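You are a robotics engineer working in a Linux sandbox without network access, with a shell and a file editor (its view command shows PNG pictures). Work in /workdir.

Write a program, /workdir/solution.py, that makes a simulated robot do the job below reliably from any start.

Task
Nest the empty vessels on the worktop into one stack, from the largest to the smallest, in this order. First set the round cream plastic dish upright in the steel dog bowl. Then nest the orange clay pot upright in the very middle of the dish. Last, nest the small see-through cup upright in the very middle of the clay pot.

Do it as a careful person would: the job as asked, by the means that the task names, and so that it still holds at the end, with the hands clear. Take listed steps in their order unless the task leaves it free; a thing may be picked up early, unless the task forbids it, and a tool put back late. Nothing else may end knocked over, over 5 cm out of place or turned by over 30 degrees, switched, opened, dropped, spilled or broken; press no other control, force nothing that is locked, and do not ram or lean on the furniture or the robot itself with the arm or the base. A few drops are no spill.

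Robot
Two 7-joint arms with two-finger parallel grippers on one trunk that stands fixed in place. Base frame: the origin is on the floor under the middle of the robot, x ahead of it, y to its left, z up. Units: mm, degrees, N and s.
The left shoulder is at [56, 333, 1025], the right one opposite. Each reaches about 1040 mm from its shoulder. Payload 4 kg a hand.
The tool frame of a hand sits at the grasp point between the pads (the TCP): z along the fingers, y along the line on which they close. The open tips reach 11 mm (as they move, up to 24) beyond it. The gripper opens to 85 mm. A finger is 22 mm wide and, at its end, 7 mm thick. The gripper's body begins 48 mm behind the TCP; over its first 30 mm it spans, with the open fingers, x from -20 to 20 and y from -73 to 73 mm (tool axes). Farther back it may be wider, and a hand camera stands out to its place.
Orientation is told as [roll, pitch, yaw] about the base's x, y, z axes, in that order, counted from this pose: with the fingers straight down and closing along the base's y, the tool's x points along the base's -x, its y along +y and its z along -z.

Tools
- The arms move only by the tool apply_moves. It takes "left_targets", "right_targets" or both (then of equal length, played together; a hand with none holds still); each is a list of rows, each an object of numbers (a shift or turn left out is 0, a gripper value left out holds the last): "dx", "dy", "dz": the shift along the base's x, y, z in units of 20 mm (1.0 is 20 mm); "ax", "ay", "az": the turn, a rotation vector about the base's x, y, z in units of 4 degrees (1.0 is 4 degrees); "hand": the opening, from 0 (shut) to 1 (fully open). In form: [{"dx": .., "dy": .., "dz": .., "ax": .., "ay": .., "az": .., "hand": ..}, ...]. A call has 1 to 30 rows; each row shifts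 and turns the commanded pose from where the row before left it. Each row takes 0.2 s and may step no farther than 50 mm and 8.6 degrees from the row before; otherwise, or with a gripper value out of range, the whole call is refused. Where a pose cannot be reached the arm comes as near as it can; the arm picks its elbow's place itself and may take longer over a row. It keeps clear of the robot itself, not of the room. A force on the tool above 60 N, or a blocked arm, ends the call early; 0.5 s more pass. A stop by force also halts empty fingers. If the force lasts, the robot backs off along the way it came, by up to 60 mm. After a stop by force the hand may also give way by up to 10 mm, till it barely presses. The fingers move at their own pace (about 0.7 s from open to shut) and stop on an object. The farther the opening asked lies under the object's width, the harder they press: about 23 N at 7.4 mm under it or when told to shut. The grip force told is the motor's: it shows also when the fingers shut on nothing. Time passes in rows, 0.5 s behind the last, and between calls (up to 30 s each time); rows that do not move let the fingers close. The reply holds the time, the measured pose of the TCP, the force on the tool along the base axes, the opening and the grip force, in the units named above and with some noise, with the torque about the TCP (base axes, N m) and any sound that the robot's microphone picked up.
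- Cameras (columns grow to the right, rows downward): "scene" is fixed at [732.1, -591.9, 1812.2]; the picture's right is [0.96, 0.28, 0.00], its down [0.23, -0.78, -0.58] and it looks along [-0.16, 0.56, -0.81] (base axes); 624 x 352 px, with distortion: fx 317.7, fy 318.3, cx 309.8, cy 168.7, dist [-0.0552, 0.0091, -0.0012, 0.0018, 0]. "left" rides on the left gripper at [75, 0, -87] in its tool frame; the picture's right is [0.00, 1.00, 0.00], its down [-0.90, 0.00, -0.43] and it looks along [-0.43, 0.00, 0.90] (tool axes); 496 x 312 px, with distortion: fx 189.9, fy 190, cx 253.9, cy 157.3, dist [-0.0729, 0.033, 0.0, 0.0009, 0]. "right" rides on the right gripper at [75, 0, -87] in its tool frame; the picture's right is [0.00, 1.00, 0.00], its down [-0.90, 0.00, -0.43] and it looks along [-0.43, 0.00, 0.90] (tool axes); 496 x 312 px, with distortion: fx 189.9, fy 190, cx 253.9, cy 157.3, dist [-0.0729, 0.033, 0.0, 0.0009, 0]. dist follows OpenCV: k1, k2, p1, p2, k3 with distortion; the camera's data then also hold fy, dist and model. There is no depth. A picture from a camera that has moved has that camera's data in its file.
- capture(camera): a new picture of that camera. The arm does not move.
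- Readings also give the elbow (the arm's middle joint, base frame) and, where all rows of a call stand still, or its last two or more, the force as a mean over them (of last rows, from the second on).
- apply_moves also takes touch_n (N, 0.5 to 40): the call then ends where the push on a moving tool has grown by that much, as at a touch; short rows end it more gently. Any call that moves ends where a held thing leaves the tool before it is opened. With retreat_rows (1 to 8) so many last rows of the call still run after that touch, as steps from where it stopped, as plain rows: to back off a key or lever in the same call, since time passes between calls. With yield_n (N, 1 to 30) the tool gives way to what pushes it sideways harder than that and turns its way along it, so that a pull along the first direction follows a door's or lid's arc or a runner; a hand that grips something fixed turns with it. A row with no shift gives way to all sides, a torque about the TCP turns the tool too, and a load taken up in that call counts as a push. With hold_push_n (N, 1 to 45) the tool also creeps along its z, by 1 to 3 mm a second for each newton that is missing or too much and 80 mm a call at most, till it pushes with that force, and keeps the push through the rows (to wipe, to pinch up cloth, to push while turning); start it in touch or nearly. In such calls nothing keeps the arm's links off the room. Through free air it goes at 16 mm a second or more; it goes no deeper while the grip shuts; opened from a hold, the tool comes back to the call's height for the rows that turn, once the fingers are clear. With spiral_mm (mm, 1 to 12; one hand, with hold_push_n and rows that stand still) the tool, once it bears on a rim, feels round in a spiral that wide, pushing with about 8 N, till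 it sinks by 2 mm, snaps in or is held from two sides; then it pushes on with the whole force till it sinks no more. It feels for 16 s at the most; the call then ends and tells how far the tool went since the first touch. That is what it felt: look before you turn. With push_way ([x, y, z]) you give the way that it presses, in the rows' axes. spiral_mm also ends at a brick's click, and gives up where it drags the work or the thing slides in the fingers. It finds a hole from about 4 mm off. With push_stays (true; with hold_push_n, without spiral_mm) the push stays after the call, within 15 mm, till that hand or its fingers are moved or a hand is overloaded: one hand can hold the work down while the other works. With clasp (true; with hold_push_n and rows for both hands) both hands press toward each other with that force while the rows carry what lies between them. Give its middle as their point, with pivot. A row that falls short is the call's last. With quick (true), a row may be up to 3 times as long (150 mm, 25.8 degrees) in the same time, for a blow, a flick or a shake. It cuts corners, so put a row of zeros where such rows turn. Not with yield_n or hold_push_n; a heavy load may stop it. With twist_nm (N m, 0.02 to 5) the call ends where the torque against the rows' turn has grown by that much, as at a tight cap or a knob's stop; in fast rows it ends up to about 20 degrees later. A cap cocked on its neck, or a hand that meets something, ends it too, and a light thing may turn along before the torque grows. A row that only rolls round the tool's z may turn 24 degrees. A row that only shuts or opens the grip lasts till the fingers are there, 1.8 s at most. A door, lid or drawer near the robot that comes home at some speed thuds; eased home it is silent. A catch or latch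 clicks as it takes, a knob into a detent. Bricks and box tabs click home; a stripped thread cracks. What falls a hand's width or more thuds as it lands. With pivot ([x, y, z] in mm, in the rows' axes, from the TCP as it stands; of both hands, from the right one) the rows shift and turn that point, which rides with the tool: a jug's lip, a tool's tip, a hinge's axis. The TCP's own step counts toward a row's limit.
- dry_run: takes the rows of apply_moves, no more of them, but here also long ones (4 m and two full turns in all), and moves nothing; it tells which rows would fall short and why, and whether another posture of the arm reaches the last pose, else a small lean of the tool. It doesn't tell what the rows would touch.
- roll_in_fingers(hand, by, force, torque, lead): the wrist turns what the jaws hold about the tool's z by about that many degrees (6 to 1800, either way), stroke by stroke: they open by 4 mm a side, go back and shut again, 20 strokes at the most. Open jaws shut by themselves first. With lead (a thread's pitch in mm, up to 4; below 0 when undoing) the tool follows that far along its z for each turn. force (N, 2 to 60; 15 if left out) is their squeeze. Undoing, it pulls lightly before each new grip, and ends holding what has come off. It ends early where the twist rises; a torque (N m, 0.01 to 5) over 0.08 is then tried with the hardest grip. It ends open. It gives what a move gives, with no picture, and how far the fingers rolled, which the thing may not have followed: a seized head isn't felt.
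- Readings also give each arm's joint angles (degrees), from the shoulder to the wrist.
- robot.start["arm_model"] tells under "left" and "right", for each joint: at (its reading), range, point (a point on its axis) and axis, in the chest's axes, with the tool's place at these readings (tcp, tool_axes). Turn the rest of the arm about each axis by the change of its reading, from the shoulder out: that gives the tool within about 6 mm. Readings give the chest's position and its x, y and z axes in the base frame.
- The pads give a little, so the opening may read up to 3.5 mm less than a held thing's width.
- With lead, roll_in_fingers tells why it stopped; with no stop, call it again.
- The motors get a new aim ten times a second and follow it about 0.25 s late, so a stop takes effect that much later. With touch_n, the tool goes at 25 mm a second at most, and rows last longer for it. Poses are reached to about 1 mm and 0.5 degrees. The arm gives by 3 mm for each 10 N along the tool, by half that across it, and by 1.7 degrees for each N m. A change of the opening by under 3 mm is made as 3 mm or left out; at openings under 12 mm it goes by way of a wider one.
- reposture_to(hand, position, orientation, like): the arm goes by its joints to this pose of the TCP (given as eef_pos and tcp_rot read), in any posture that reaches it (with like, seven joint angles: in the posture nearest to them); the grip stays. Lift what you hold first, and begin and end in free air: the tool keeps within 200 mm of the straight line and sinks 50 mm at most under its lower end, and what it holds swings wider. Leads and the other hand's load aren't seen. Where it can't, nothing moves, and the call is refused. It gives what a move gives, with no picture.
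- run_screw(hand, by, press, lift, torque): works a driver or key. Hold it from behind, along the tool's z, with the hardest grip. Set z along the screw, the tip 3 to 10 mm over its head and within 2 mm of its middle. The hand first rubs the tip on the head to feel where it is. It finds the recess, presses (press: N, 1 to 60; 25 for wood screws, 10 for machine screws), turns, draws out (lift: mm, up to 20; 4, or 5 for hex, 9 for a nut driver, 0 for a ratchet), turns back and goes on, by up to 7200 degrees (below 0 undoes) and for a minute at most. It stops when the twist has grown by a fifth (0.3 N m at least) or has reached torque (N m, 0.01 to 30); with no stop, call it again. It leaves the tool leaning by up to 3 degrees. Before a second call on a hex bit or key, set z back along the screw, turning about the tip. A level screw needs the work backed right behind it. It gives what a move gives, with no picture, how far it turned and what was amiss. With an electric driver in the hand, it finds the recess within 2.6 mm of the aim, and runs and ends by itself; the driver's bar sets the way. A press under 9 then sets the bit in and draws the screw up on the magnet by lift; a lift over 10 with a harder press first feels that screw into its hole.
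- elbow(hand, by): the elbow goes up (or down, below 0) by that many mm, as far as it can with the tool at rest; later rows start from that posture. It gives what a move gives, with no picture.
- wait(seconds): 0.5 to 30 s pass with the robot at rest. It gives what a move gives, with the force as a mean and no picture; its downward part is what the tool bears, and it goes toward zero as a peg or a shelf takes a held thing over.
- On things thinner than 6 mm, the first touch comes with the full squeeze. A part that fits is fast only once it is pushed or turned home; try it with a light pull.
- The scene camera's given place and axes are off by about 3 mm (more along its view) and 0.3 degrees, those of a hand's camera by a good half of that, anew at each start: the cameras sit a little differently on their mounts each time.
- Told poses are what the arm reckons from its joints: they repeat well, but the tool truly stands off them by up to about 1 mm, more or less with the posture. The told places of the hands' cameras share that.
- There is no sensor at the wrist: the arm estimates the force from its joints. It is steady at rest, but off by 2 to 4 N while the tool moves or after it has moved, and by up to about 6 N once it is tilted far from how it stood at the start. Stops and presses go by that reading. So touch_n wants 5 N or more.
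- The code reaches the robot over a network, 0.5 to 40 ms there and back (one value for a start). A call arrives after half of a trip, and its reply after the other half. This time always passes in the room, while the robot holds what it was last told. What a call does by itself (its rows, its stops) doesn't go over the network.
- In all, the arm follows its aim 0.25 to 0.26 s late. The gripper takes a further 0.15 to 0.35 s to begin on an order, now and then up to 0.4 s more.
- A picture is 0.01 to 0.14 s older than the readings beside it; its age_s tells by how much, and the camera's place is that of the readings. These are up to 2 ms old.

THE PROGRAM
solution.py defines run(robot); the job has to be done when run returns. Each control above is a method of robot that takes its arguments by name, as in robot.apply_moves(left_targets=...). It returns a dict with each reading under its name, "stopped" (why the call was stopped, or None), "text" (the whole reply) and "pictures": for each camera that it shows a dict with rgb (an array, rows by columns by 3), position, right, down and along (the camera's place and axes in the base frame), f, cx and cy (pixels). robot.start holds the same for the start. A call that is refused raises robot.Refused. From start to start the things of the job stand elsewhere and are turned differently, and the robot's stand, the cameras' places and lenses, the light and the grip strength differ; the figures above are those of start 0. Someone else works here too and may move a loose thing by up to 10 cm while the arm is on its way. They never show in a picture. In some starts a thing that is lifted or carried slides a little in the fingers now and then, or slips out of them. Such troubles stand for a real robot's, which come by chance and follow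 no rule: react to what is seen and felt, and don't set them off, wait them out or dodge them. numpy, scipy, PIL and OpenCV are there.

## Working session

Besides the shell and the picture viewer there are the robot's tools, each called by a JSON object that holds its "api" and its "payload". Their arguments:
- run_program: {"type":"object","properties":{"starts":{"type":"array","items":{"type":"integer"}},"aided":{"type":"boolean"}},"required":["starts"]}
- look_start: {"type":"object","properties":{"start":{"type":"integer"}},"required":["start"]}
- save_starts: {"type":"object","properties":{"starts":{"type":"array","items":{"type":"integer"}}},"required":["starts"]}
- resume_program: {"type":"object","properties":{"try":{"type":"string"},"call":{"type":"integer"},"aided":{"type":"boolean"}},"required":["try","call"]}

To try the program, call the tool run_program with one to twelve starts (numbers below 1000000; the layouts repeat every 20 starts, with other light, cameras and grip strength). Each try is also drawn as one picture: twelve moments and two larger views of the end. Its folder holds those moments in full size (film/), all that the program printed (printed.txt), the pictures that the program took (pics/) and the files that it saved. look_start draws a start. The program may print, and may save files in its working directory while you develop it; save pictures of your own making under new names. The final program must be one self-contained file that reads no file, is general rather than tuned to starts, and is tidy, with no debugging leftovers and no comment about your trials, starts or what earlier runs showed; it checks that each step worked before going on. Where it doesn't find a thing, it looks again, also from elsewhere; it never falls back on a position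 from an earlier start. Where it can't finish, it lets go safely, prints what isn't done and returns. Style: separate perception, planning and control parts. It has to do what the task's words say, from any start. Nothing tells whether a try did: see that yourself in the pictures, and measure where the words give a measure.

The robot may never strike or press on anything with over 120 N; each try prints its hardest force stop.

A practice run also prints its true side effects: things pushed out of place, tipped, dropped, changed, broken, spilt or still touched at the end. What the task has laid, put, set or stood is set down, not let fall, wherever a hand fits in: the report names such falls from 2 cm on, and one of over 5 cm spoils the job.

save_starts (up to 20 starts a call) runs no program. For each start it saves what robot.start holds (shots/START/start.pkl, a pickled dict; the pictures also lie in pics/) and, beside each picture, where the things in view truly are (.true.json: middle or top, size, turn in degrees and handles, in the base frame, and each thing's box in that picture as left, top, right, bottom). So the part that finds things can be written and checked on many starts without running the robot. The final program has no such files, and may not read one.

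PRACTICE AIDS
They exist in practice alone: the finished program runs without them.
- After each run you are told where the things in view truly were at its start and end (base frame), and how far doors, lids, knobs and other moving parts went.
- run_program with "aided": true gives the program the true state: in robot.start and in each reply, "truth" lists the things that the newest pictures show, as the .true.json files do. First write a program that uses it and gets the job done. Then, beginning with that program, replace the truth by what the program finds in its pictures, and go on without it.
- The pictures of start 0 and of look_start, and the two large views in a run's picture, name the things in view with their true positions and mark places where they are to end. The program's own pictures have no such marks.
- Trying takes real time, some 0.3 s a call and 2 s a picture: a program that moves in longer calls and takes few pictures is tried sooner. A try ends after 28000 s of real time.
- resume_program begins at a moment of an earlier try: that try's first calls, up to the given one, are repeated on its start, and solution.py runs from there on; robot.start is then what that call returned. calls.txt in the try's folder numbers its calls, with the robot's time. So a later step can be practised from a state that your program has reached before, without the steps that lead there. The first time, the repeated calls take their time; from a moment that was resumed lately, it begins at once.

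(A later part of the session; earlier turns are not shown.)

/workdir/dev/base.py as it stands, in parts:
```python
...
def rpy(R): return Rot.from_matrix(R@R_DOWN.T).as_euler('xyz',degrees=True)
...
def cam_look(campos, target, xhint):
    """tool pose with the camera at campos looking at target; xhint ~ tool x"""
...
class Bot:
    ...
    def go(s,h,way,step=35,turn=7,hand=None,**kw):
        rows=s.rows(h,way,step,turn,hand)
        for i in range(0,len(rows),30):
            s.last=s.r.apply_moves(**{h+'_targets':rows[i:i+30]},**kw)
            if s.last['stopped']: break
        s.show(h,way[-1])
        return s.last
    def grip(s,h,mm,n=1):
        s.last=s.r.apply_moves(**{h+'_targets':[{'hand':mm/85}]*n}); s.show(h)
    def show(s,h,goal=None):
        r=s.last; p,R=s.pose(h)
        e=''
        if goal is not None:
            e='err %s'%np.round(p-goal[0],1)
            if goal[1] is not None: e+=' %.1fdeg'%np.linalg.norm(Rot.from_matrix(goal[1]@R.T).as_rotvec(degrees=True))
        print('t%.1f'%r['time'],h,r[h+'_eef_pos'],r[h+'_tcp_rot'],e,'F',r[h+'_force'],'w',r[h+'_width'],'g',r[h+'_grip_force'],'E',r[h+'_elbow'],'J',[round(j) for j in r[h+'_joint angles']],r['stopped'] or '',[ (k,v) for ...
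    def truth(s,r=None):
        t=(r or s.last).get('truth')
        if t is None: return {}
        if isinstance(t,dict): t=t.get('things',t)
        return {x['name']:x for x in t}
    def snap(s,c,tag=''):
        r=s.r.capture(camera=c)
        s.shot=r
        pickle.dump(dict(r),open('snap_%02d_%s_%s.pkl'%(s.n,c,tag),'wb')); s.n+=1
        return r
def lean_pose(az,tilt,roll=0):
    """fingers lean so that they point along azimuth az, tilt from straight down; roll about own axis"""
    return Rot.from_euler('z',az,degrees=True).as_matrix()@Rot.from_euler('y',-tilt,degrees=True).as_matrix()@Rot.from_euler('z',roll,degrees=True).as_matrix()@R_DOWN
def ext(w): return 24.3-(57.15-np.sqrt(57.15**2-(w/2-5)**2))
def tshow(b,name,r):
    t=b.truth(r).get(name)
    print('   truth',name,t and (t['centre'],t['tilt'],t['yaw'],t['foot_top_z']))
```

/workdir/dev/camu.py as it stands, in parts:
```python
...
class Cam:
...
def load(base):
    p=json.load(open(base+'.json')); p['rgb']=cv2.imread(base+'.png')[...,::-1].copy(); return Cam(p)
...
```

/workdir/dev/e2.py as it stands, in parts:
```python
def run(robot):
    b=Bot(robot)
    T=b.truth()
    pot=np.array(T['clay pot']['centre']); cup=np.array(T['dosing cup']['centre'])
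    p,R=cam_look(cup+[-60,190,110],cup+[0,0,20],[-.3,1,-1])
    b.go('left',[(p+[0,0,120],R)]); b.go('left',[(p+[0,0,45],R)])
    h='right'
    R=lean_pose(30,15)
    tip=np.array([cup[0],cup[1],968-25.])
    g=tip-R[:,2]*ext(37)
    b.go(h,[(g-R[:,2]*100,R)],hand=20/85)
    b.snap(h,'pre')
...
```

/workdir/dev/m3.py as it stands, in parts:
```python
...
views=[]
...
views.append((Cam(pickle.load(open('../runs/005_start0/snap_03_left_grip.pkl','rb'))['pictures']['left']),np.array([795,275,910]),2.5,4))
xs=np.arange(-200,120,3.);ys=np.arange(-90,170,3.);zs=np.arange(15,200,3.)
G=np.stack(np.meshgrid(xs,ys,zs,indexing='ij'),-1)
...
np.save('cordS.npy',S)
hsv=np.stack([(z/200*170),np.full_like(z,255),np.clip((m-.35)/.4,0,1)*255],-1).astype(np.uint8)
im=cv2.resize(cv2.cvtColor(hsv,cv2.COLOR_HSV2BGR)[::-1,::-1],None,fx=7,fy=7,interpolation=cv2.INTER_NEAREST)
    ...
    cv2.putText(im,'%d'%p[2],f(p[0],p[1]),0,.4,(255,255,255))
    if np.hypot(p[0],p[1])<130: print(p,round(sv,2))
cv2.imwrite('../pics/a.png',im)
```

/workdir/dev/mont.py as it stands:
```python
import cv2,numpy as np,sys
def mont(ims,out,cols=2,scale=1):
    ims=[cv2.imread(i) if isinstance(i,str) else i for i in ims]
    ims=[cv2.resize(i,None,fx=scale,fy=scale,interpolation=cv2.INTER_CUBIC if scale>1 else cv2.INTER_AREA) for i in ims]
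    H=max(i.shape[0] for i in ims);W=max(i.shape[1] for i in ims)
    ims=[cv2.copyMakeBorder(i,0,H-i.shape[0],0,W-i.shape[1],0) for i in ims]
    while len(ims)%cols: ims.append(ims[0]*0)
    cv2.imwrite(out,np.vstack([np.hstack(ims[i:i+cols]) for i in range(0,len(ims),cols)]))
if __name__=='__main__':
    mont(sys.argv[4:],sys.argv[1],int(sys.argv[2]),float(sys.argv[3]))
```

View /workdir/pics/a.png

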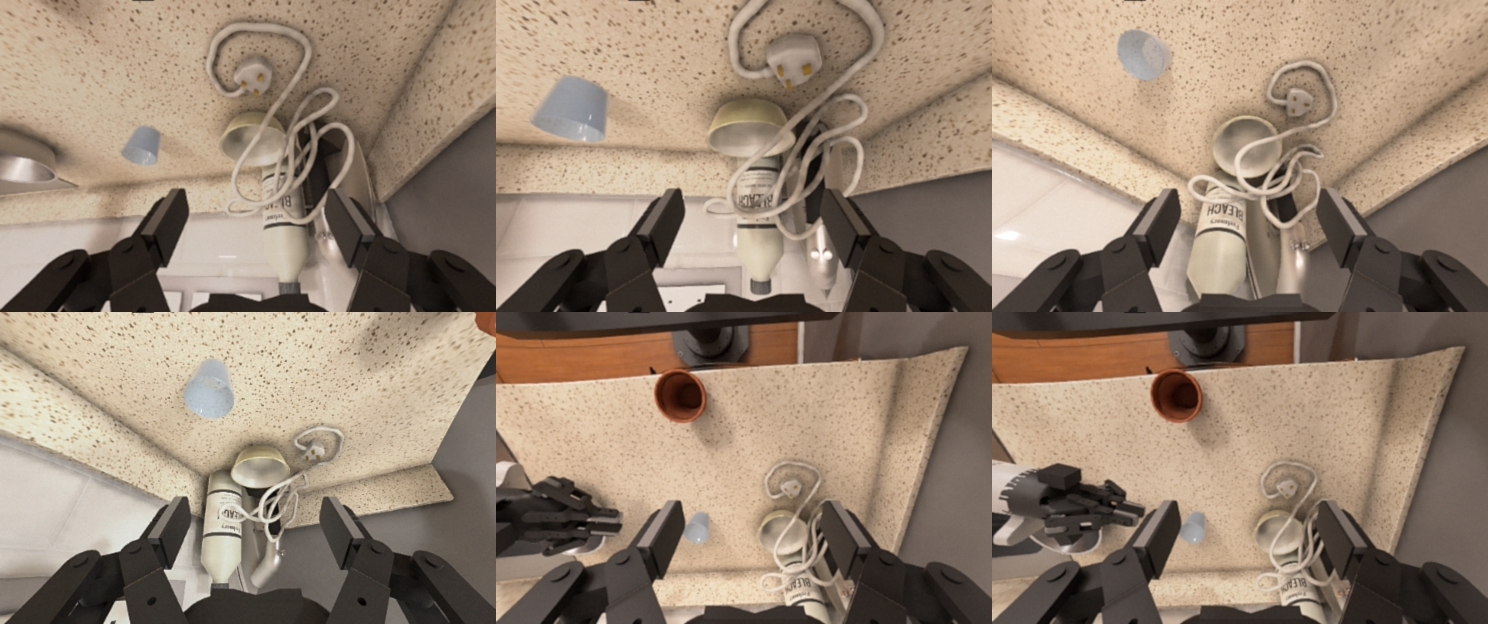

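```bash
cd /workdir/dev; cat > k0.py <<'E'
import pickle,numpy as np
from scipy.spatial.transform import Rotation as Rot
np.set_printoptions(precision=3,suppress=True)
for s in (0,11):
  d=pickle.load(open(f'../shots/{s}/start.pkl','rb'))
  for h in ('left','right'):
    m=d['arm_model'][h]
    P=np.array(m['point']);A=np.array(m['axis']);t=np.array(m['tcp']);T=np.array(m['tool_axes']).T
    for i in range(7):
        R=Rot.from_rotvec(-m['at'][i]*A[i]/np.linalg.norm(A[i]),degrees=True).as_matrix()
        P[i+1:]=(P[i+1:]-P[i])@R.T+P[i];A[i+1:]=A[i+1:]@R.T;t=(t-P[i])@R.T+P[i];T=R@T
    print(h);print(np.hstack([P,A]));print(t,T.ravel())
E
python3 k0.py
python3 - <<'E'
s=open('m3.py').read()
s=s.replace("xs=np.arange(-200","""import glob
for f in sorted(glob.glob('../runs/006_start19/snap_0[0-358]*')): views.append((Cam(list(pickle.load(open(f,'rb'))['pictures'].values())[0]),np.array([695,275,910]),2.5,8))
xs=np.arange(-200""").replace("np.arange(-90,170,3.)","np.arange(-120,170,3.)").replace("np.arange(15,200,3.)","np.arange(57,200,3.)").replace("(m-.35)/.4","(m-.5)/.3").replace("S>.55","S>.66").replace("print(p,round(sv,2))","print(p.astype(int).tolist(),round(sv,2),end='; ')")
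open('m3.py','w').write(s)
E
python3 m3.py
```

```text
left
[[  60.     330.    -128.4      0.       0.      -1.   ]
 [  59.98   335.404    0.      -0.       1.       0.   ]
 [  59.997  341.716  210.417   -0.       0.       1.   ]
 [  59.975  335.327  420.733   -0.       1.      -0.   ]
 [  59.923  328.961  629.206    0.       0.       1.   ]
 [  59.931  328.822  735.032    0.       1.      -0.   ]
 [  59.834  328.673  902.532    0.       0.       1.   ]]
[  59.825  328.65  1044.532] [-1.  0.  0. -0. -1.  0.  0.  0.  1.]
right
[[  60.    -330.    -128.4      0.       0.       1.   ]
 [  59.964 -335.385   -0.       0.       1.       0.   ]
 [  59.954 -341.769  210.406   -0.       0.      -1.   ]
 [  60.021 -335.406  420.807    0.       1.       0.   ]
 [  60.105 -329.043  629.232   -0.       0.      -1.   ]
 [  60.057 -328.853  735.177    0.       1.      -0.   ]
 [  60.076 -328.607  902.677   -0.      -0.      -1.   ]]
[  60.128 -328.498 1044.677] [-1. -0.  0.  0. -1.  0. -0.  0.  1.]
left
[[  60.     330.    -128.4      0.       0.      -1.   ]
 [  60.021  335.408    0.       0.       1.       0.   ]
 [  60.029  341.769  210.365    0.       0.       1.   ]
 [  60.056  335.418  420.762    0.       1.       0.   ]
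 [  60.035  329.003  629.161    0.      -0.       1.   ]
 [  60.048  328.831  735.073    0.       1.      -0.   ]
 [  60.042  328.689  902.573    0.       0.       1.   ]]
[  60.     328.752 1044.573] [-1. -0.  0.  0. -1.  0.  0.  0.  1.]
right
[[  60.    -330.    -128.4      0.       0.       1.   ]
 [  59.979 -335.326    0.       0.       1.       0.   ]
 [  59.995 -341.717  210.339    0.      -0.      -1.   ]
 [  59.987 -335.415  420.72     0.       1.      -0.   ]
 [  59.911 -328.965  629.13     0.       0.      -1.   ]
 [  59.88  -328.825  735.101   -0.       1.      -0.   ]
 [  59.854 -328.632  902.601    0.      -0.      -1.   ]]
[  59.805 -328.617 1044.601] [-1.  0. -0. -0. -1.  0. -0.  0.  1.]
[-74, 30, 63] 0.89; [-71, 90, 60] 0.84; [-59, 27, 147] 0.66; [-53, -3, 90] 0.9; [-53, 69, 81] 0.92; [-38, 102, 69] 0.73; [-35, 114, 57] 0.68; [-29, -45, 186] 0.68; [-29, -24, 111] 0.94; [-26, 48, 87] 0.9; [-20, 54, 132] 0.94; [-20, 84, 111] 0.9; [-17, -30, 132] 0.92; [-17, 42, 102] 0.93; [-8, 39, 114] 0.92; [-8, 48, 60] 0.74; [-8, 48, 195] 0.66; [-5, 33, 129] 0.9; [-5, 99, 63] 0.89; [-2, 24, 150] 0.97; [1, 36, 144] 0.97; [4, 96, 168] 0.85; [7, 60, 180] 0.95; [10, 45, 168] 0.93; [10, 102, 186] 0.72; [22, 42, 111] 0.73; [22, 57, 96] 0.69; [28, 93, 180] 0.71; [28, 93, 192] 0.7; [31, -12, 141] 0.72; [34, 30, 120] 0.71; [37, 15, 57] 0.98; [40, 45, 114] 0.72; [43, -60, 135] 0.91; [58, -33, 153] 0.87; [82, 36, 156] 0.86; [82, 36, 177] 0.96; [82, 45, 105] 0.8; [85, 21, 75] 0.95; [88, 57, 198] 0.67; [88, 63, 96] 0.72; [91, 0, 57] 0.88; [91, 6, 105] 0.85; [91, 66, 117] 0.75; [94, -18, 90] 0.69; [94, 60, 147] 0.84; [103, -3, 153] 0.98; [112, -36, 153] 0.73; [112, 57, 63] 0.72; [118, -3, 102] 0.72; [118, 12, 66] 0.88; 
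```

View /workdir/pics/a.png

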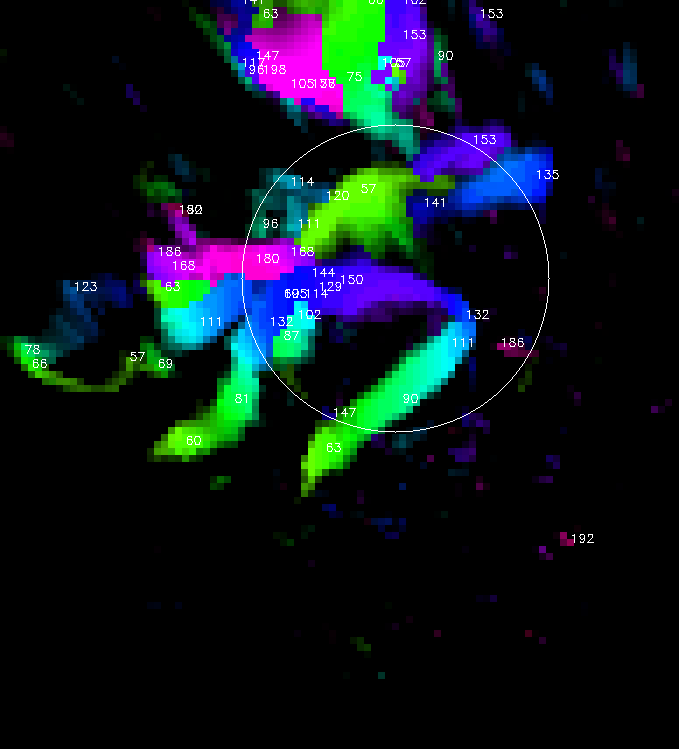

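```bash
cd /workdir
cat >> dev/base.py <<'E'
def ik(hand,p,R):
    sg=1 if hand=='left' else -1
    d=np.array(p)-309.5*R[:,2]-[60,330*sg,1025]
    az=np.arctan2(d[1],d[0]); rho=np.hypot(d[0],d[1]); L1,L2=420.8,314.4
    c=(d@d-L1*L1-L2*L2)/(2*L1*L2); j4=np.arccos(np.clip(c,-1,1))
    j2=np.arctan2(rho,d[2])-np.arctan2(L2*np.sin(j4),L1+L2*np.cos(j4))
    F=Rot.from_euler('ZY',[az,j2+j4]).as_matrix()
    a=Rot.from_matrix(F.T@R@np.diag([-1,-1,1.])).as_euler('ZYZ')
    return np.degrees([-sg*az,j2,0,j4,sg*a[0],a[1],sg*a[2]])
def repo(b,h,p,R):
    q=ik(h,p,R)
    try:
        b.last=b.r.reposture_to(hand=h,position=[float(x) for x in p],orientation=[float(x) for x in rpy(R)],like=[float(x) for x in q])
    except b.r.Refused as e:
        print('REFUSED',e,np.round(q)); return
    print('repo',np.round(q),end=' '); b.show(h,(np.array(p),R))
E
cat > dev/e4.py <<'E'
def run(robot):
    b=Bot(robot)
    T=b.truth()
    cup=np.array(T['dosing cup']['centre'])
    h='right'
    # observer
    p,R=cam_look(cup+[10,150,100],cup+[0,0,20],[0,-1,1])
    p,R=cam_look(cup+[-130,110,110],cup+[0,0,30],[0,0,1])
    repo(b,'left',p+[0,0,120],R); b.go('left',[(p,R)])
    for tilt,depth,extra in [(0,12,6),(0,12,14),(20,11,8),(20,11,25)]:
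        cup=np.array(b.truth(b.snap('left','c'))['dosing cup']['centre'])
        R=lean_pose(45,tilt,180)
        tip=np.array([cup[0],cup[1],968.-depth])
        g=tip-R[:,2]*ext(42)
        if tilt==0 and extra==6: repo(b,h,g+[0,0,100],R)
        b.go(h,[(g+[0,0,50],R)],hand=28/85)
        b.snap(h,'pre')
        b.go(h,[(g,R)],touch_n=8)
        b.grip(h,42+extra,2)
        tshow(b,'dosing cup',b.snap('left','grip'))
        b.go(h,[(g+[0,0,12],R)],step=6)
        tshow(b,'dosing cup',b.snap('left','up')); b.snap(h,'up')
        b.go(h,[(g+[-60,0,12],R),(g+[0,0,12],R)],step=30)
        b.last=robot.wait(seconds=10); b.show(h)
        tshow(b,'dosing cup',b.snap('left','up2')); 
        b.go(h,[(g,R)],touch_n=6)
        b.grip(h,28,2)
        b.go(h,[(g+[0,0,50],R)])
        tshow(b,'dosing cup',b.snap(h,'down'))
E
cat dev/base.py dev/e4.py > solution.py
```

```text
(no output)
```

{"api": "run_program", "payload": {"starts": [17], "aided": true}}

```text
start 17: the program ran to its end; ended at 102 s after 67 calls; force stops 0; side effects: none; picture: runs/007_start17/film.png
truly, at the start (base frame, mm): soaking dish middle [745.0, 225.0, 934.0], turned -90.0 degrees; dog bowl middle [673.0, -217.0, 937.0], turned 116.0 degrees; clay pot middle [459.0, 196.0, 950.0], turned 84.0 degrees; dosing cup middle [521.0, 51.0, 939.0], turned -171.0 degrees; iron plug middle [624.0, 252.0, 925.0], turned -140.0 degrees; washer programme dial middle [355.0, -156.0, 809.0], turned to 0.0 degrees (shut 0.0, open 315.0); iron cord middle [707.0, 277.0, 991.0]; washer delay key middle [353.0, -50.0, 790.0], slid to -0.0 (shut 0.0, open 2.0); washer extra rinse key middle [353.0, -2.0, 790.0], slid to -0.0 (shut 0.0, open 2.0); soap drawer middle [432.0,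 207.0, 790.0], slid to 0.0 (shut 0.0, open 190.0); washer spin key middle [353.0, 41.0, 790.0], slid to -0.0 (shut 0.0, open 2.0); washer temperature key middle [353.0, 76.0, 790.0], slid to -0.0 (shut 0.0, open 2.0); washer start key middle [354.0, -246.0, 796.0], slid to -0.0 (shut 0.0, open 2.0)
truly, at the end (base frame, mm): soaking dish middle [745.0, 225.0, 934.0], turned -90.0 degrees; dog bowl middle [673.0, -217.0, 937.0], turned 116.0 degrees; clay pot middle [459.0, 196.0, 950.0], turned 84.0 degrees; dosing cup middle [399.0, 104.0, 939.0], turned 161.0 degrees; washer temperature key middle [353.0, 76.0, 790.0], slid to -0.0 (shut 0.0, open 2.0); washer spin key middle [353.0, 41.0, 790.0], slid to -0.0 (shut 0.0, open 2.0); washer extra rinse key middle [353.0, -2.0, 790.0], slid to -0.0 (shut 0.0, open 2.0); soap drawer middle [432.0, 207.0, 790.0], slid to 0.0 (shut 0.0, open 190.0); washer delay key middle [353.0, -50.0, 790.0], slid to -0.0 (shut 0.0, open 2.0); iron plug middle [624.0, 252.0, 925.0], turned -140.0 degrees; washer programme dial middle [355.0, -156.0, 809.0], turned to 0.0 degrees (shut 0.0, open 315.0); iron cord middle [707.0, 277.0, 991.0]; washer start key middle [354.0, -246.0, 796.0], slid to -0.0 (shut 0.0, open 2.0)
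truly, parts that move: washer programme dial turns from 0 (shut) to 315 (open) degrees: 0 at the start, 0 to 0 on the way, 0 at the end; washer delay key slides from 0 (shut) to 2 (open) mm: -0 at the start, -0 to -0 on the way, -0 at the end; washer extra rinse key slides from 0 (shut) to 2 (open) mm: -0 at the start, -0 to -0 on the way, -0 at the end; soap drawer slides from 0 (shut) to 190 (open) mm: 0 at the start, 0 to 0 on the way, 0 at the end; washer spin key slides from 0 (shut) to 2 (open) mm: -0 at the start, -0 to -0 on the way, -0 at the end; washer temperature key slides from 0 (shut) to 2 (open) mm: -0 at the start, -0 to -0 on the way, -0 at the end; washer start key slides from 0 (shut) to 2 (open) mm: -0 at the start, -0 to -0 on the way, -0 at the end; black iron heat dial turns from 0 (shut) to 240 (open) degrees: 0 at the start, 0 to 0 on the way, 0 at the end
, [921.0, 980.0])
t76.4 right [407.8, 103.1, 978.5] [0.0, 20.0, -134.8] err [0.1 0.4 0.8] 0.2deg F [-0.9, -0.5, 0.2] w 48.8 g 0.1 E [173.3, -203.0, 1410.1] J [50, 24, -3, 93, 6, 44, -11]  
t78.0 right [407.7, 103.0, 977.5] [0.0, 20.0, -134.8]  F [-0.1, -0.5, -0.1] w 27.2 g 0.1 E [173.3, -203.0, 1410.1] J [50, 24, -3, 93, 6, 44, -11]  
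t78.9 right [407.6, 102.6, 1028.0] [0.1, 20.0, -135.1] err [-0.1 -0.1  0.3] 0.2deg F [-0.1, -2.1, -0.3] w 27.2 g 0.0 E [162.2, -216.0, 1417.0] J [50, 21, -4, 87, 5, 52, -11]  
   truth dosing cup ([410.0, 104.0, 990.0], 0, 164.0, [960.0, 1019.0])
t79.8 right [405.5, 98.7, 1027.6] [0.1, 20.0, -135.1] err [ 0.8  0.  -0.1] 0.2deg F [-0.4, -1.1, -0.3] w 27.2 g 0.0 E [160.1, -219.9, 1419.1] J [50, 21, -4, 88, 5, 52, -11]  
t82.4 right [404.2, 99.3, 977.7] [0.2, 19.9, -135.1] err [-0.5  0.6  0. ] 0.3deg F [0.3, -1.3, 1.7] w 27.2 g 0.1 E [169.9, -204.9, 1411.0] J [50, 23, -3, 94, 6, 43, -12]  
t84.5 right [404.2, 99.7, 979.3] [-0.1, 20.1, -134.7]  F [-1.8, 0.5, 3.1] w 65.3 g 0.1 E [171.2, -207.2, 1412.0] J [50, 23, -4, 94, 6, 43, -11]  
   truth dosing cup ([399.0, 99.0, 939.0], 0, 165.0, [910.0, 968.0])
t85.5 right [404.1, 97.7, 988.6] [0.2, 19.7, -135.1] err [-0.6 -1.  -1.1] 0.4deg F [-1.0, -1.8, -1.0] w 68.4 g 0.1 E [168.1, -210.0, 1413.1] J [50, 23, -4, 92, 6, 46, -12]  
   truth dosing cup ([401.0, 94.0, 944.0], 0, 163.0, [914.0, 973.0])
t86.9 right [405.2, 99.3, 989.8] [-0.2, 19.9, -135.2] err [0.5 0.6 0.1] 0.3deg F [-1.6, -1.5, -0.6] w 68.4 g 0.1 E [166.1, -207.9, 1413.0] J [51, 23, -2, 92, 4, 45, -10]  
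t97.5 right [405.2, 99.1, 989.4] [-0.2, 19.9, -135.3]  F [-1.5, -1.8, -0.7] w 68.4 g 0.1 E [166.1, -207.9, 1413.0] J [51, 23, -2, 92, 5, 45, -11]  
   truth dosing cup ([402.0, 96.0, 944.0], 0, 164.0, [915.0, 974.0])
t99.1 right [404.8, 99.1, 980.9] [0.0, 20.6, -134.8] err [0.1 0.4 3.2] 0.6deg F [1.1, 0.6, 2.6] w 65.3 g 0.1 E [166.1, -206.9, 1413.1] J [51, 23, -2, 94, 5, 43, -11] stopped in row 1 (right hand): the force on the tool changed by as much as was asked; the commanded pose now lies on the row's line, as far along as the tool got 
t101.5 right [406.1, 99.1, 987.0] [0.3, 20.6, -134.9]  F [0.8, -1.0, 7.5] w 29.2 g 0.9 E [164.8, -208.0, 1413.9] J [51, 22, -2, 93, 5, 44, -11]  
t102.4 right [403.4, 98.1, 1021.0] [-0.1, 19.5, -134.9] err [-1.3 -0.6 -6.7] 0.5deg F [-0.5, -0.1, -0.3] w 28.3 g 0.1 E [159.0, -217.1, 1418.0] J [51, 21, -2, 89, 4, 51, -10]  
   truth dosing cup ([399.0, 104.0, 939.0], 0, 161.0, [910.0, 968.0])
```

```bash
cd /workdir; head -48 runs/007_start17/printed.txt | sed 's/ E \[.*J \[[^]]*\]//' | cut -c1-170; python3 dev/mont.py pics/a.png 3 1 $(ls runs/007_start17/pics/*.png | grep -v 000_ | sed -n '2p;3p;4p;5p;6p;7p')
```

```text
REFUSED it found no way there; nothing moved [   9.   25.    0.  158. -149.   92. -179.]
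t2.5 left [379.7, 242.3, 1149.0] [-15.0, 8.1, 16.7] err [-78.  137.8 174.5] 127.4deg F [0.2, -0.5, -2.0] w 85.2 g 0.1 stopped in row 6 (left hand): the arm was blocked (u
repo [ 40.  43.   0.  36.  -0. 100.   5.] t10.0 right [521.1, 51.0, 1077.9] [-0.1, 0.0, -135.0] err [ 0.1  0.  -0.1] 0.1deg F [1.1, -1.0, 1.0] w 85.2 g 0.0  
t11.4 right [520.7, 50.7, 1028.5] [0.2, -0.2, -135.1] err [-0.3 -0.3  0.5] 0.3deg F [0.7, -0.5, 1.6] w 27.6 g 0.1  
t14.2 right [521.0, 51.1, 977.4] [-0.2, 0.1, -135.1] err [ 0.   0.1 -0.6] 0.2deg F [-0.2, -0.3, 0.6] w 27.6 g 0.0  
t15.6 right [521.0, 51.0, 977.7] [-0.2, 0.1, -135.1]  F [-0.1, -0.6, 1.3] w 48.8 g 0.1  
   truth dosing cup ([450.0, 92.0, 939.0], 0, -169.0, [910.0, 969.0])
t16.8 right [520.9, 51.0, 990.2] [-0.2, 0.1, -135.1] err [-0.1  0.   0.2] 0.2deg F [0.5, -1.1, -1.1] w 48.8 g 0.1  
   truth dosing cup ([450.0, 92.0, 939.0], 0, -169.0, [910.0, 969.0])
t18.2 right [521.1, 51.5, 989.0] [0.2, -0.2, -134.8] err [ 0.1  0.5 -1. ] 0.3deg F [-0.1, -0.8, -0.1] w 48.8 g 0.1  
t28.8 right [520.9, 51.1, 989.9] [0.3, 0.0, -134.8]  F [0.3, -1.4, -0.7] w 48.8 g 0.0  
   truth dosing cup ([442.0, 92.0, 939.0], 0, -169.0, [910.0, 968.0])
t29.8 right [521.0, 50.5, 977.6] [0.3, -0.1, -134.9] err [ 0.  -0.5 -0.4] 0.3deg F [0.2, -1.2, 1.0] w 48.8 g 0.1  
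t31.2 right [521.2, 50.7, 977.7] [0.0, 0.3, -134.9]  F [-0.4, -1.0, -0.1] w 27.6 g 0.1  
t32.2 right [520.9, 51.3, 1027.7] [0.2, -0.4, -134.9] err [-0.1  0.3 -0.3] 0.5deg F [0.3, -1.6, 0.4] w 27.6 g 0.1  
   truth dosing cup ([442.0, 92.0, 939.0], 0, -169.0, [910.0, 968.0])
t33.4 right [441.8, 91.8, 1028.4] [-0.1, -0.1, -135.1] err [-0.2 -0.2  0.4] 0.2deg F [2.4, -0.3, 0.9] w 27.6 g 0.1  
t36.1 right [442.3, 92.7, 980.6] [-0.2, 0.1, -135.1] err [0.3 0.7 2.6] 0.2deg F [0.2, -1.5, 6.8] w 26.8 g 0.0  
t38.5 right [442.3, 92.5, 981.3] [-0.2, 0.1, -135.1]  F [0.5, -0.9, 3.4] w 55.6 g 0.1  
   truth dosing cup ([441.0, 89.0, 939.0], 0, -167.0, [910.0, 968.0])
t40.3 right [442.6, 92.0, 987.4] [0.1, 0.3, -135.1] err [ 0.6  0.  -2.6] 0.3deg F [0.0, -0.9, 0.7] w 53.2 g 0.1  
   truth dosing cup ([443.0, 92.0, 939.0], 0, -158.0, [910.0, 969.0])
t41.9 right [441.2, 91.7, 989.2] [0.0, -0.1, -134.6] err [-0.8 -0.3 -0.8] 0.4deg F [-0.8, -0.5, 1.2] w 55.6 g 0.1  
t52.5 right [441.3, 91.7, 989.8] [0.1, 0.0, -134.6]  F [-0.2, -0.4, 1.6] w 55.6 g 0.1  
   truth dosing cup ([412.0, 108.0, 939.0], 0, 171.0, [910.0, 968.0])
t53.6 right [441.6, 91.7, 977.9] [0.1, 0.0, -135.1] err [-0.4 -0.3 -0.1] 0.1deg F [0.1, -0.8, 0.8] w 55.6 g 0.0  
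t54.9 right [441.5, 91.8, 978.0] [0.1, 0.0, -135.1]  F [0.3, -0.8, 1.0] w 27.6 g 0.0  
t55.9 right [442.5, 92.5, 1028.6] [-0.3, -0.1, -135.1] err [0.5 0.5 0.6] 0.3deg F [0.8, 0.2, 1.8] w 27.6 g 0.1  
   truth dosing cup ([413.0, 108.0, 939.0], 0, 170.0, [910.0, 968.0])
t57.1 right [408.0, 102.2, 1026.8] [0.1, 19.9, -135.2] err [ 0.3 -0.5 -0.9] 0.3deg F [1.2, -1.2, -0.3] w 27.6 g 0.0  
t59.7 right [407.8, 103.0, 980.2] [0.0, 20.1, -134.8] err [0.1 0.3 2.5] 0.2deg F [-0.6, -0.7, 4.0] w 26.8 g 0.1  
t62.4 right [407.4, 102.6, 977.9] [0.0, 20.1, -134.8]  F [0.7, -0.6, 0.1] w 53.2 g 0.1  
   truth dosing cup ([408.0, 105.0, 940.0], 1, 165.0, [910.0, 970.0])
t63.4 right [407.2, 103.1, 989.8] [0.0, 20.0, -134.8] err [-0.5  0.4  0.1] 0.2deg F [-0.7, -0.6, -0.6] w 48.4 g 0.2  
   truth dosing cup ([408.0, 105.0, 951.0], 0, 165.0, [921.0, 980.0])
t64.8 right [407.6, 102.3, 989.1] [-0.2, 19.9, -135.3] err [-0.1 -0.4 -0.6] 0.3deg F [0.2, 0.3, 1.6] w 48.4 g 0.1  
t75.4 right [407.6, 102.0, 989.3] [-0.1, 20.0, -135.3]  F [0.7, 0.4, 1.0] w 48.8 g 0.0  
   truth dosing cup ([409.0, 104.0, 950.0], 0, 164.0, [921.0, 980.0])
t76.4 right [407.8, 103.1, 978.5] [0.0, 20.0, -134.8] err [0.1 0.4 0.8] 0.2deg F [-0.9, -0.5, 0.2] w 48.8 g 0.1  
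t78.0 right [407.7, 103.0, 977.5] [0.0, 20.0, -134.8]  F [-0.1, -0.5, -0.1] w 27.2 g 0.1  
t78.9 right [407.6, 102.6, 1028.0] [0.1, 20.0, -135.1] err [-0.1 -0.1  0.3] 0.2deg F [-0.1, -2.1, -0.3] w 27.2 g 0.0  
   truth dosing cup ([410.0, 104.0, 990.0], 0, 164.0, [960.0, 1019.0])
t79.8 right [405.5, 98.7, 1027.6] [0.1, 20.0, -135.1] err [ 0.8  0.  -0.1] 0.2deg F [-0.4, -1.1, -0.3] w 27.2 g 0.0  
t82.4 right [404.2, 99.3, 977.7] [0.2, 19.9, -135.1] err [-0.5  0.6  0. ] 0.3deg F [0.3, -1.3, 1.7] w 27.2 g 0.1  
t84.5 right [404.2, 99.7, 979.3] [-0.1, 20.1, -134.7]  F [-1.8, 0.5, 3.1] w 65.3 g 0.1  
   truth dosing cup ([399.0, 99.0, 939.0], 0, 165.0, [910.0, 968.0])
t85.5 right [404.1, 97.7, 988.6] [0.2, 19.7, -135.1] err [-0.6 -1.  -1.1] 0.4deg F [-1.0, -1.8, -1.0] w 68.4 g 0.1  
   truth dosing cup ([401.0, 94.0, 944.0], 0, 163.0, [914.0, 973.0])
```

View /workdir/pics/a.png

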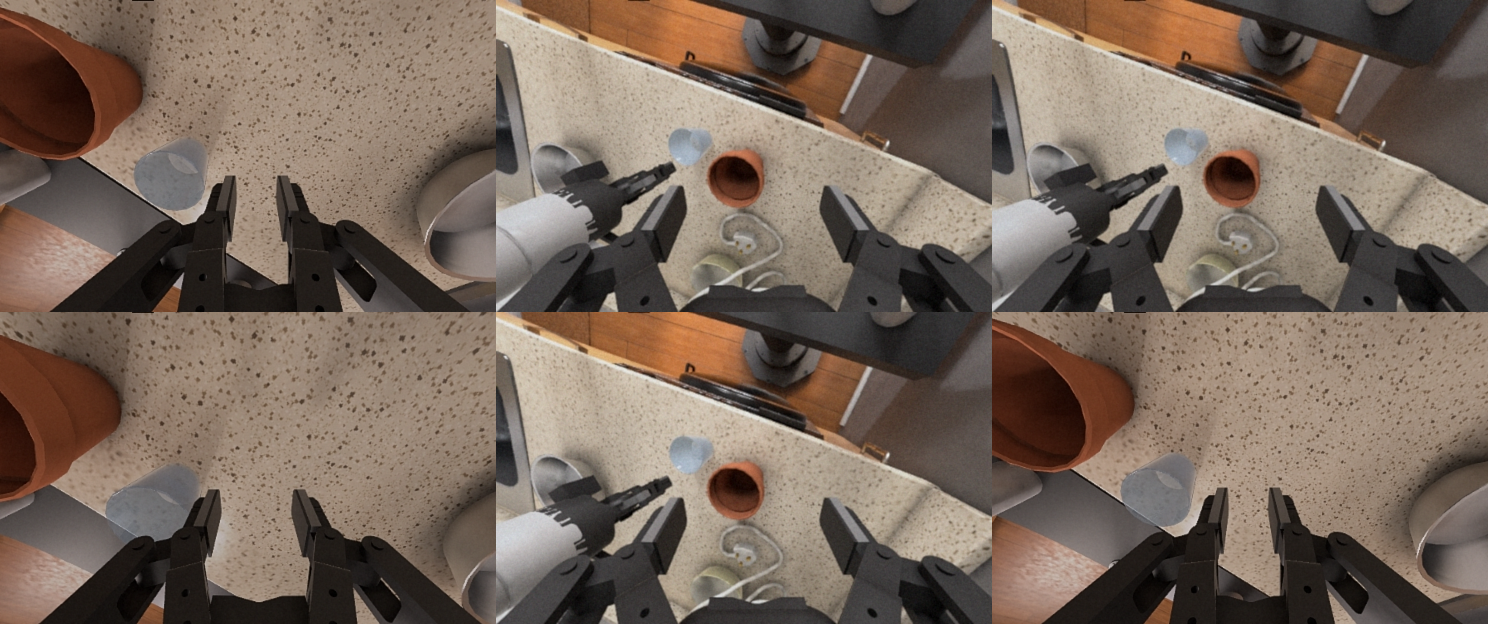

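```bash
cd /workdir; cat > dev/e5.py <<'E'
def run(robot):
    b=Bot(robot)
    T=b.truth()
    h='right'
    def where(n): 
        t=b.truth(b.snap('scene','c'))
        t.update(b.truth(b.snap(h,'c')))
        return np.array(t[n]['centre'])
    N='dosing cup'
    cup=np.array(T[N]['centre'])
    R=lean_pose(-30,40,40)
    repo(b,'left',np.array([470,170,1150]),R); b.go('left',[([500,135,1060],R)])
    R=lean_pose(30,12,180)
    repo(b,h,cup+[0,0,140],R)
    cup=where(N)
    # outside
    g=np.array([cup[0],cup[1],968-8.])-R[:,2]*ext(64)
    b.go(h,[(g+[0,0,40],R),(g,R)],step=15); b.grip(h,0,2); tshow(b,N,b.snap('left','out')); b.grip(h,85,2)
    b.go(h,[(g+[0,0,50],R)],hand=20/85)
    # pinch
    cup=where(N)
    g=np.array([cup[0],cup[1],968-12.])-R[:,2]*ext(5)+R[:,1]*30
    b.go(h,[(g+[0,0,40],R),(g,R)],step=15); b.grip(h,0,2); tshow(b,N,b.snap('left','pinch')); b.snap(h,'pinch'); b.grip(h,20,2)
    b.go(h,[(g+[0,0,50],R)],hand=13/85)
    for depth in (14,24):
      for w in (22,27,33,40):
        cup=where(N)
        g=np.array([cup[0],cup[1],968.-depth])-R[:,2]*ext(25)
        print('== depth',depth,'w',w)
        b.go(h,[(g+[0,0,40],R),(g,R)],step=15)
        b.grip(h,w,2)
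        b.go(h,[(g+[0,0,10],R)],step=6)
        tshow(b,N,b.snap('left','up')); b.snap(h,'up')
        b.go(h,[(g,R)],step=6)
        b.grip(h,13,2)
        b.go(h,[(g+[0,0,50],R)])
    where(N)
    b.go('left',[([400,300,1200],None)])
    N='clay pot'
    pot=np.array(T[N]['centre'])
    R=lean_pose(50,20,180)
    b.go(h,[(pot+[0,0,130],R)],hand=25/85)
    pot=where(N)
    g=np.array([pot[0],pot[1],991-15.])-R[:,2]*ext(5)+R[:,1]*42
    b.go(h,[(g+[0,0,40],R),(g,R)],step=15); b.grip(h,0,2); tshow(b,N,b.snap(h,'pinch'))
    b.go(h,[(g+[0,0,15],R)],step=6); tshow(b,N,b.snap(h,'pinchup'))
    b.last=robot.wait(seconds=5); b.show(h)
    b.go(h,[(g+[0,-60,15],R),(g+[0,0,15],R)],step=30); tshow(b,N,b.snap(h,'pinchup'))
    b.go(h,[(g,R)],step=6); b.grip(h,25,2)
    b.go(h,[(g+[0,0,50],R)]); tshow(b,N,b.snap(h,'done'))
E
cat dev/base.py dev/e5.py > solution.py
```

```text
(no output)
```

{"api": "run_program", "payload": {"starts": [0], "aided": true}}

```text
start 0: the program ran to its end; ended at 108 s after 116 calls; force stops 0; side effects: none; picture: runs/008_start0/film.png
truly, at the start (base frame, mm): soaking dish middle [795.0, 275.0, 934.0], turned -90.0 degrees; dog bowl middle [654.0, -279.0, 937.0], turned 101.0 degrees; clay pot middle [501.0, 206.0, 950.0], turned 62.0 degrees; dosing cup middle [619.0, 22.0, 939.0], turned -47.0 degrees; iron plug middle [674.0, 301.0, 925.0], turned -140.0 degrees; washer programme dial middle [405.0, -106.0, 809.0], turned to 0.0 degrees (shut 0.0, open 315.0); soap drawer middle [482.0, 257.0, 790.0], slid to 0.0 (shut 0.0, open 190.0); washer temperature key middle [403.0, 126.0, 790.0], slid to -0.0 (shut 0.0, open 2.0); washer start key middle [404.0, -196.0, 796.0], slid to -0.0 (shut 0.0, open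 2.0); washer spin key middle [403.0, 91.0, 790.0], slid to -0.0 (shut 0.0, open 2.0); iron cord middle [757.0, 326.0, 991.0]; washer delay key middle [403.0, 0.0, 790.0], slid to -0.0 (shut 0.0, open 2.0); washer extra rinse key middle [403.0, 48.0, 790.0], slid to -0.0 (shut 0.0, open 2.0)
truly, at the end (base frame, mm): soaking dish middle [795.0, 275.0, 934.0], turned -90.0 degrees; dog bowl middle [654.0, -279.0, 937.0], turned 101.0 degrees; clay pot middle [499.0, 200.0, 950.0], turned 73.0 degrees; dosing cup middle [619.0, 17.0, 939.0], turned -37.0 degrees; iron plug middle [674.0, 301.0, 925.0], turned -140.0 degrees; iron cord middle [757.0, 326.0, 991.0]; black iron heat dial middle [859.0, 402.0, 1030.0], turned to 0.0 degrees (shut 0.0, open 240.0); bleach bottle middle [918.0, 312.0, 1047.0], turned -66.0 degrees; black iron middle [862.0, 404.0, 1060.0], turned -146.0 degrees; bleach cap middle [918.0, 312.0, 1178.0], turned -66.0 degrees
truly, parts that move: washer programme dial turns from 0 (shut) to 315 (open) degrees: 0 at the start, 0 to 0 on the way, 0 at the end; soap drawer slides from 0 (shut) to 190 (open) mm: 0 at the start, 0 to 0 on the way, 0 at the end; washer temperature key slides from 0 (shut) to 2 (open) mm: -0 at the start, -0 to -0 on the way, -0 at the end; washer start key slides from 0 (shut) to 2 (open) mm: -0 at the start, -0 to -0 on the way, -0 at the end; washer spin key slides from 0 (shut) to 2 (open) mm: -0 at the start, -0 to -0 on the way, -0 at the end; washer delay key slides from 0 (shut) to 2 (open) mm: -0 at the start, -0 to -0 on the way, -0 at the end; washer extra rinse key slides from 0 (shut) to 2 (open) mm: -0 at the start, -0 to -0 on the way, -0 at the end; black iron heat dial turns from 0 (shut) to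 240 (open) degrees: 0 at the start, 0 to 0 on the way, 0 at the end
, -1, 59, 1, 67, -2]  
   truth dosing cup ([619.0, 17.0, 949.0], 1, -37.0, [919.0, 979.0])
t85.7 right [614.7, 14.8, 967.5] [0.1, 12.3, -149.9] err [-0.   0.3  0.2] 0.3deg F [1.4, -0.8, 3.6] w 36.8 g 0.1 E [301.9, -188.2, 1338.0] J [32, 42, -1, 61, 1, 65, -2]  
t87.7 right [614.6, 14.8, 967.6] [0.2, 12.3, -149.9]  F [1.0, -0.6, 3.4] w 13.2 g 0.1 E [301.9, -188.2, 1338.0] J [32, 42, -1, 61, 1, 65, -2]  
t88.6 right [614.8, 14.1, 1017.4] [-0.3, 12.2, -149.9] err [ 0.1 -0.4  0.1] 0.4deg F [0.8, -1.3, -1.8] w 13.2 g 0.2 E [296.9, -191.9, 1344.0] J [31, 41, -1, 54, 1, 74, -2]  
t90.7 left [399.3, 299.7, 1199.6] [-28.5, -29.7, 17.6] err [-0.7 -0.3 -0.4] F [2.9, 1.6, -1.4] w 85.2 g 0.0 E [-86.9, 405.3, 1412.0] J [25, -24, 26, 107, -12, 60, 176]  
t92.6 right [501.7, 206.4, 1079.3] [0.0, 19.9, -129.8] err [ 0.7  0.4 -0.7] 0.2deg F [0.1, -2.6, 0.8] w 25.2 g 0.0 E [248.0, -125.9, 1341.2] J [48, 41, -6, 44, 4, 75, -2]  
t94.6 right [526.9, 172.4, 999.4] [0.1, 19.9, -130.3] err [-0.9 -0.3  0.6] 0.4deg F [-0.2, 0.2, 2.7] w 25.2 g 0.1 E [261.1, -145.9, 1344.9] J [44, 40, -6, 60, 4, 60, 1]  
t96.2 right [526.7, 172.7, 1000.1] [0.0, 19.9, -130.4]  F [-1.0, -0.2, 3.7] w 4.0 g 19.4 E [261.1, -145.9, 1344.9] J [44, 40, -6, 60, 4, 60, 1]  
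   truth clay pot ([498.0, 200.0, 950.0], 0, 72.0, [910.0, 991.0])
t97.4 right [528.2, 172.5, 1013.6] [-0.2, 20.1, -129.9] err [ 0.4 -0.2 -0.2] 0.3deg F [1.2, -1.1, -2.3] w 4.0 g 19.4 E [260.9, -147.9, 1346.8] J [43, 40, -7, 58, 4, 62, 1]  
   truth clay pot ([500.0, 200.0, 963.0], 0, 73.0, [923.0, 1004.0])
t103.0 right [528.1, 172.5, 1013.3] [-0.1, 20.1, -129.9]  F [1.3, -1.2, -2.0] w 4.0 g 19.4 E [260.9, -147.9, 1346.8] J [43, 40, -7, 58, 4, 62, 1]  
t104.3 right [528.0, 172.3, 1014.0] [0.1, 19.8, -129.9] err [ 0.2 -0.4  0.2] 0.2deg F [-0.7, -1.9, -0.4] w 4.0 g 20.1 E [261.1, -148.1, 1345.9] J [43, 40, -7, 58, 4, 62, 1]  
   truth clay pot ([500.0, 199.0, 964.0], 1, 73.0, [922.0, 1005.0])
t105.5 right [528.2, 172.8, 1000.1] [-0.2, 19.9, -130.0] err [0.4 0.1 1.3] 0.2deg F [0.6, 0.2, 3.2] w 4.0 g 19.7 E [263.0, -146.9, 1344.9] J [43, 41, -7, 60, 4, 60, 1]  
t106.8 right [527.9, 173.2, 998.3] [-0.1, 20.1, -130.0]  F [-0.4, -0.7, 1.1] w 24.8 g 0.1 E [262.0, -146.9, 1345.0] J [43, 40, -7, 60, 4, 60, 1]  
t107.8 right [527.7, 172.8, 1048.6] [-0.1, 20.1, -129.9] err [-0.1  0.1 -0.2] 0.2deg F [1.6, -1.3, -0.4] w 24.8 g 0.1 E [258.0, -150.1, 1350.1] J [43, 40, -7, 53, 4, 68, 1]  
   truth clay pot ([499.0, 200.0, 950.0], 0, 73.0, [910.0, 991.0])
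```

```bash
cd /workdir; d=$(ls -d runs/* | tail -1); cat $d/printed.txt | sed 's/ E \[.*J \[[^]]*\]//; s/right \[[^]]*\] \[[^]]*\]//' | cut -c1-110 | grep -v "w 13\|w 12" | head -80
```

```text
repo [ 14.  -9.   0. 109. -15.  42. 163.] t4.8 left [470.2, 169.8, 1149.6] [-28.2, -29.4, 17.5] err [ 0.2 -0.2
t5.9 left [500.1, 135.2, 1060.6] [-28.2, -29.4, 17.4] err [0.1 0.2 0.6] 0.2deg F [3.0, 0.7, -0.1] w 85.2 g 0.1
repo [32. 43.  0. 39.  1. 87. -2.] t13.9  err [-0.1 -0.1 -0.2] 0.3deg F [-0.7, 0.3, 1.8] w 85.2 g 0.1  
t16.2  err [0.2 0.5 0.1] 0.2deg F [-0.5, -1.0, 1.3] w 85.2 g 0.2  
t18.2   F [0.7, -1.3, 0.8] w 64.0 g 22.3  
   truth dosing cup ([619.0, 22.0, 939.0], 0, -47.0, [910.0, 969.0])
t19.6   F [0.9, -1.3, 0.7] w 85.2 g 0.1  
t21.1  err [-0.2  0.1 -0.6] 0.5deg F [-0.8, -2.2, 1.1] w 20.4 g 0.0  
t22.9  err [0.7 0.1 0.6] 0.3deg F [-0.4, -1.4, 1.8] w 20.4 g 0.1  
t24.2   F [-1.6, -0.4, 3.2] w 6.4 g 21.6  
   truth dosing cup ([619.0, 20.0, 940.0], 1, -45.0, [910.0, 970.0])
t25.7   F [-0.3, -1.0, 1.1] w 20.0 g 0.0  
== depth 14 w 22
t30.3   F [-1.1, -0.1, 2.4] w 22.0 g 0.1  
t31.3  err [-0.2 -0.2  0.1] 0.1deg F [-1.0, -0.4, -0.2] w 22.0 g 0.0  
   truth dosing cup ([619.0, 20.0, 939.0], 0, -45.0, [910.0, 968.0])
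t32.3  err [0.9 0.6 0.5] 0.1deg F [-0.8, -1.7, 1.4] w 22.0 g 0.1  
== depth 14 w 27
t37.3   F [0.0, -2.1, 1.9] w 26.8 g 0.0  
t38.3  err [-0.3 -0.4  0. ] 0.1deg F [0.3, -2.4, -1.4] w 26.8 g 0.0  
   truth dosing cup ([619.0, 19.0, 939.0], 0, -45.0, [910.0, 968.0])
t39.3  err [ 0.3 -0.   0.8] 0.1deg F [-1.2, -0.6, 2.2] w 26.8 g 0.1  
== depth 14 w 33
t44.4   F [1.6, -0.9, 1.0] w 33.2 g 0.0  
t45.4  err [-0.4  0.9 -0.1] 0.2deg F [0.5, -2.7, -1.7] w 33.2 g 0.1  
   truth dosing cup ([619.0, 19.0, 948.0], 1, -41.0, [919.0, 978.0])
t46.5  err [0.4 0.1 0.7] 0.2deg F [-1.0, -0.5, 2.1] w 33.2 g 0.1  
== depth 14 w 40
t52.2   F [-0.2, -0.9, 1.7] w 40.8 g 0.0  
t53.1  err [ 0.6  0.4 -0.4] 0.1deg F [0.2, -1.9, -0.9] w 40.8 g 0.1  
   truth dosing cup ([619.0, 18.0, 950.0], 0, -40.0, [920.0, 979.0])
t54.2  err [-0.6  0.7  1.1] 0.6deg F [0.8, -0.2, 0.2] w 40.8 g 0.0  
== depth 24 w 22
t59.9   F [0.7, -1.9, 0.3] w 22.0 g 0.1  
t60.9  err [-0.  -0.3  0.3] 0.2deg F [1.2, -1.6, -1.4] w 22.0 g 0.1  
   truth dosing cup ([619.0, 18.0, 939.0], 0, -40.0, [910.0, 968.0])
t61.9  err [0.1 0.6 0.2] 0.5deg F [-1.0, -0.9, 2.7] w 21.6 g 0.0  
== depth 24 w 27
t67.0   F [-0.2, -1.3, 1.5] w 26.0 g 0.1  
t67.9  err [0.6 0.1 0.1] 0.1deg F [-0.4, -1.4, -1.4] w 26.0 g 0.1  
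   truth dosing cup ([620.0, 18.0, 949.0], 0, -40.0, [920.0, 979.0])
t69.0  err [-0.2  0.1  0.1] 0.1deg F [0.0, -0.5, 3.1] w 26.0 g 0.0  
== depth 24 w 33
t74.4   F [-0.6, -0.4, 1.1] w 32.0 g 0.0  
t75.4  err [-0.4 -0.  -0.4] 0.3deg F [0.2, -0.4, -1.0] w 32.4 g 0.1  
   truth dosing cup ([619.0, 17.0, 948.0], 1, -39.0, [918.0, 978.0])
t76.6  err [0.3 0.1 0.8] 0.3deg F [0.8, -0.8, 3.7] w 32.8 g 0.1  
== depth 24 w 40
t83.6   F [1.8, -0.5, 2.3] w 36.4 g 0.0  
t84.6  err [-0.   0.1  0. ] 0.1deg F [-0.5, -1.3, -0.6] w 36.4 g 0.1  
   truth dosing cup ([619.0, 17.0, 949.0], 1, -37.0, [919.0, 979.0])
t85.7  err [-0.   0.3  0.2] 0.3deg F [1.4, -0.8, 3.6] w 36.8 g 0.1  
t90.7 left [399.3, 299.7, 1199.6] [-28.5, -29.7, 17.6] err [-0.7 -0.3 -0.4] F [2.9, 1.6, -1.4] w 85.2 g 0.0  
t92.6  err [ 0.7  0.4 -0.7] 0.2deg F [0.1, -2.6, 0.8] w 25.2 g 0.0  
t94.6  err [-0.9 -0.3  0.6] 0.4deg F [-0.2, 0.2, 2.7] w 25.2 g 0.1  
t96.2   F [-1.0, -0.2, 3.7] w 4.0 g 19.4  
   truth clay pot ([498.0, 200.0, 950.0], 0, 72.0, [910.0, 991.0])
t97.4  err [ 0.4 -0.2 -0.2] 0.3deg F [1.2, -1.1, -2.3] w 4.0 g 19.4  
   truth clay pot ([500.0, 200.0, 963.0], 0, 73.0, [923.0, 1004.0])
t103.0   F [1.3, -1.2, -2.0] w 4.0 g 19.4  
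t104.3  err [ 0.2 -0.4  0.2] 0.2deg F [-0.7, -1.9, -0.4] w 4.0 g 20.1  
   truth clay pot ([500.0, 199.0, 964.0], 1, 73.0, [922.0, 1005.0])
t105.5  err [0.4 0.1 1.3] 0.2deg F [0.6, 0.2, 3.2] w 4.0 g 19.7  
t106.8   F [-0.4, -0.7, 1.1] w 24.8 g 0.1  
t107.8  err [-0.1  0.1 -0.2] 0.2deg F [1.6, -1.3, -0.4] w 24.8 g 0.1  
   truth clay pot ([499.0, 200.0, 950.0], 0, 73.0, [910.0, 991.0])
```

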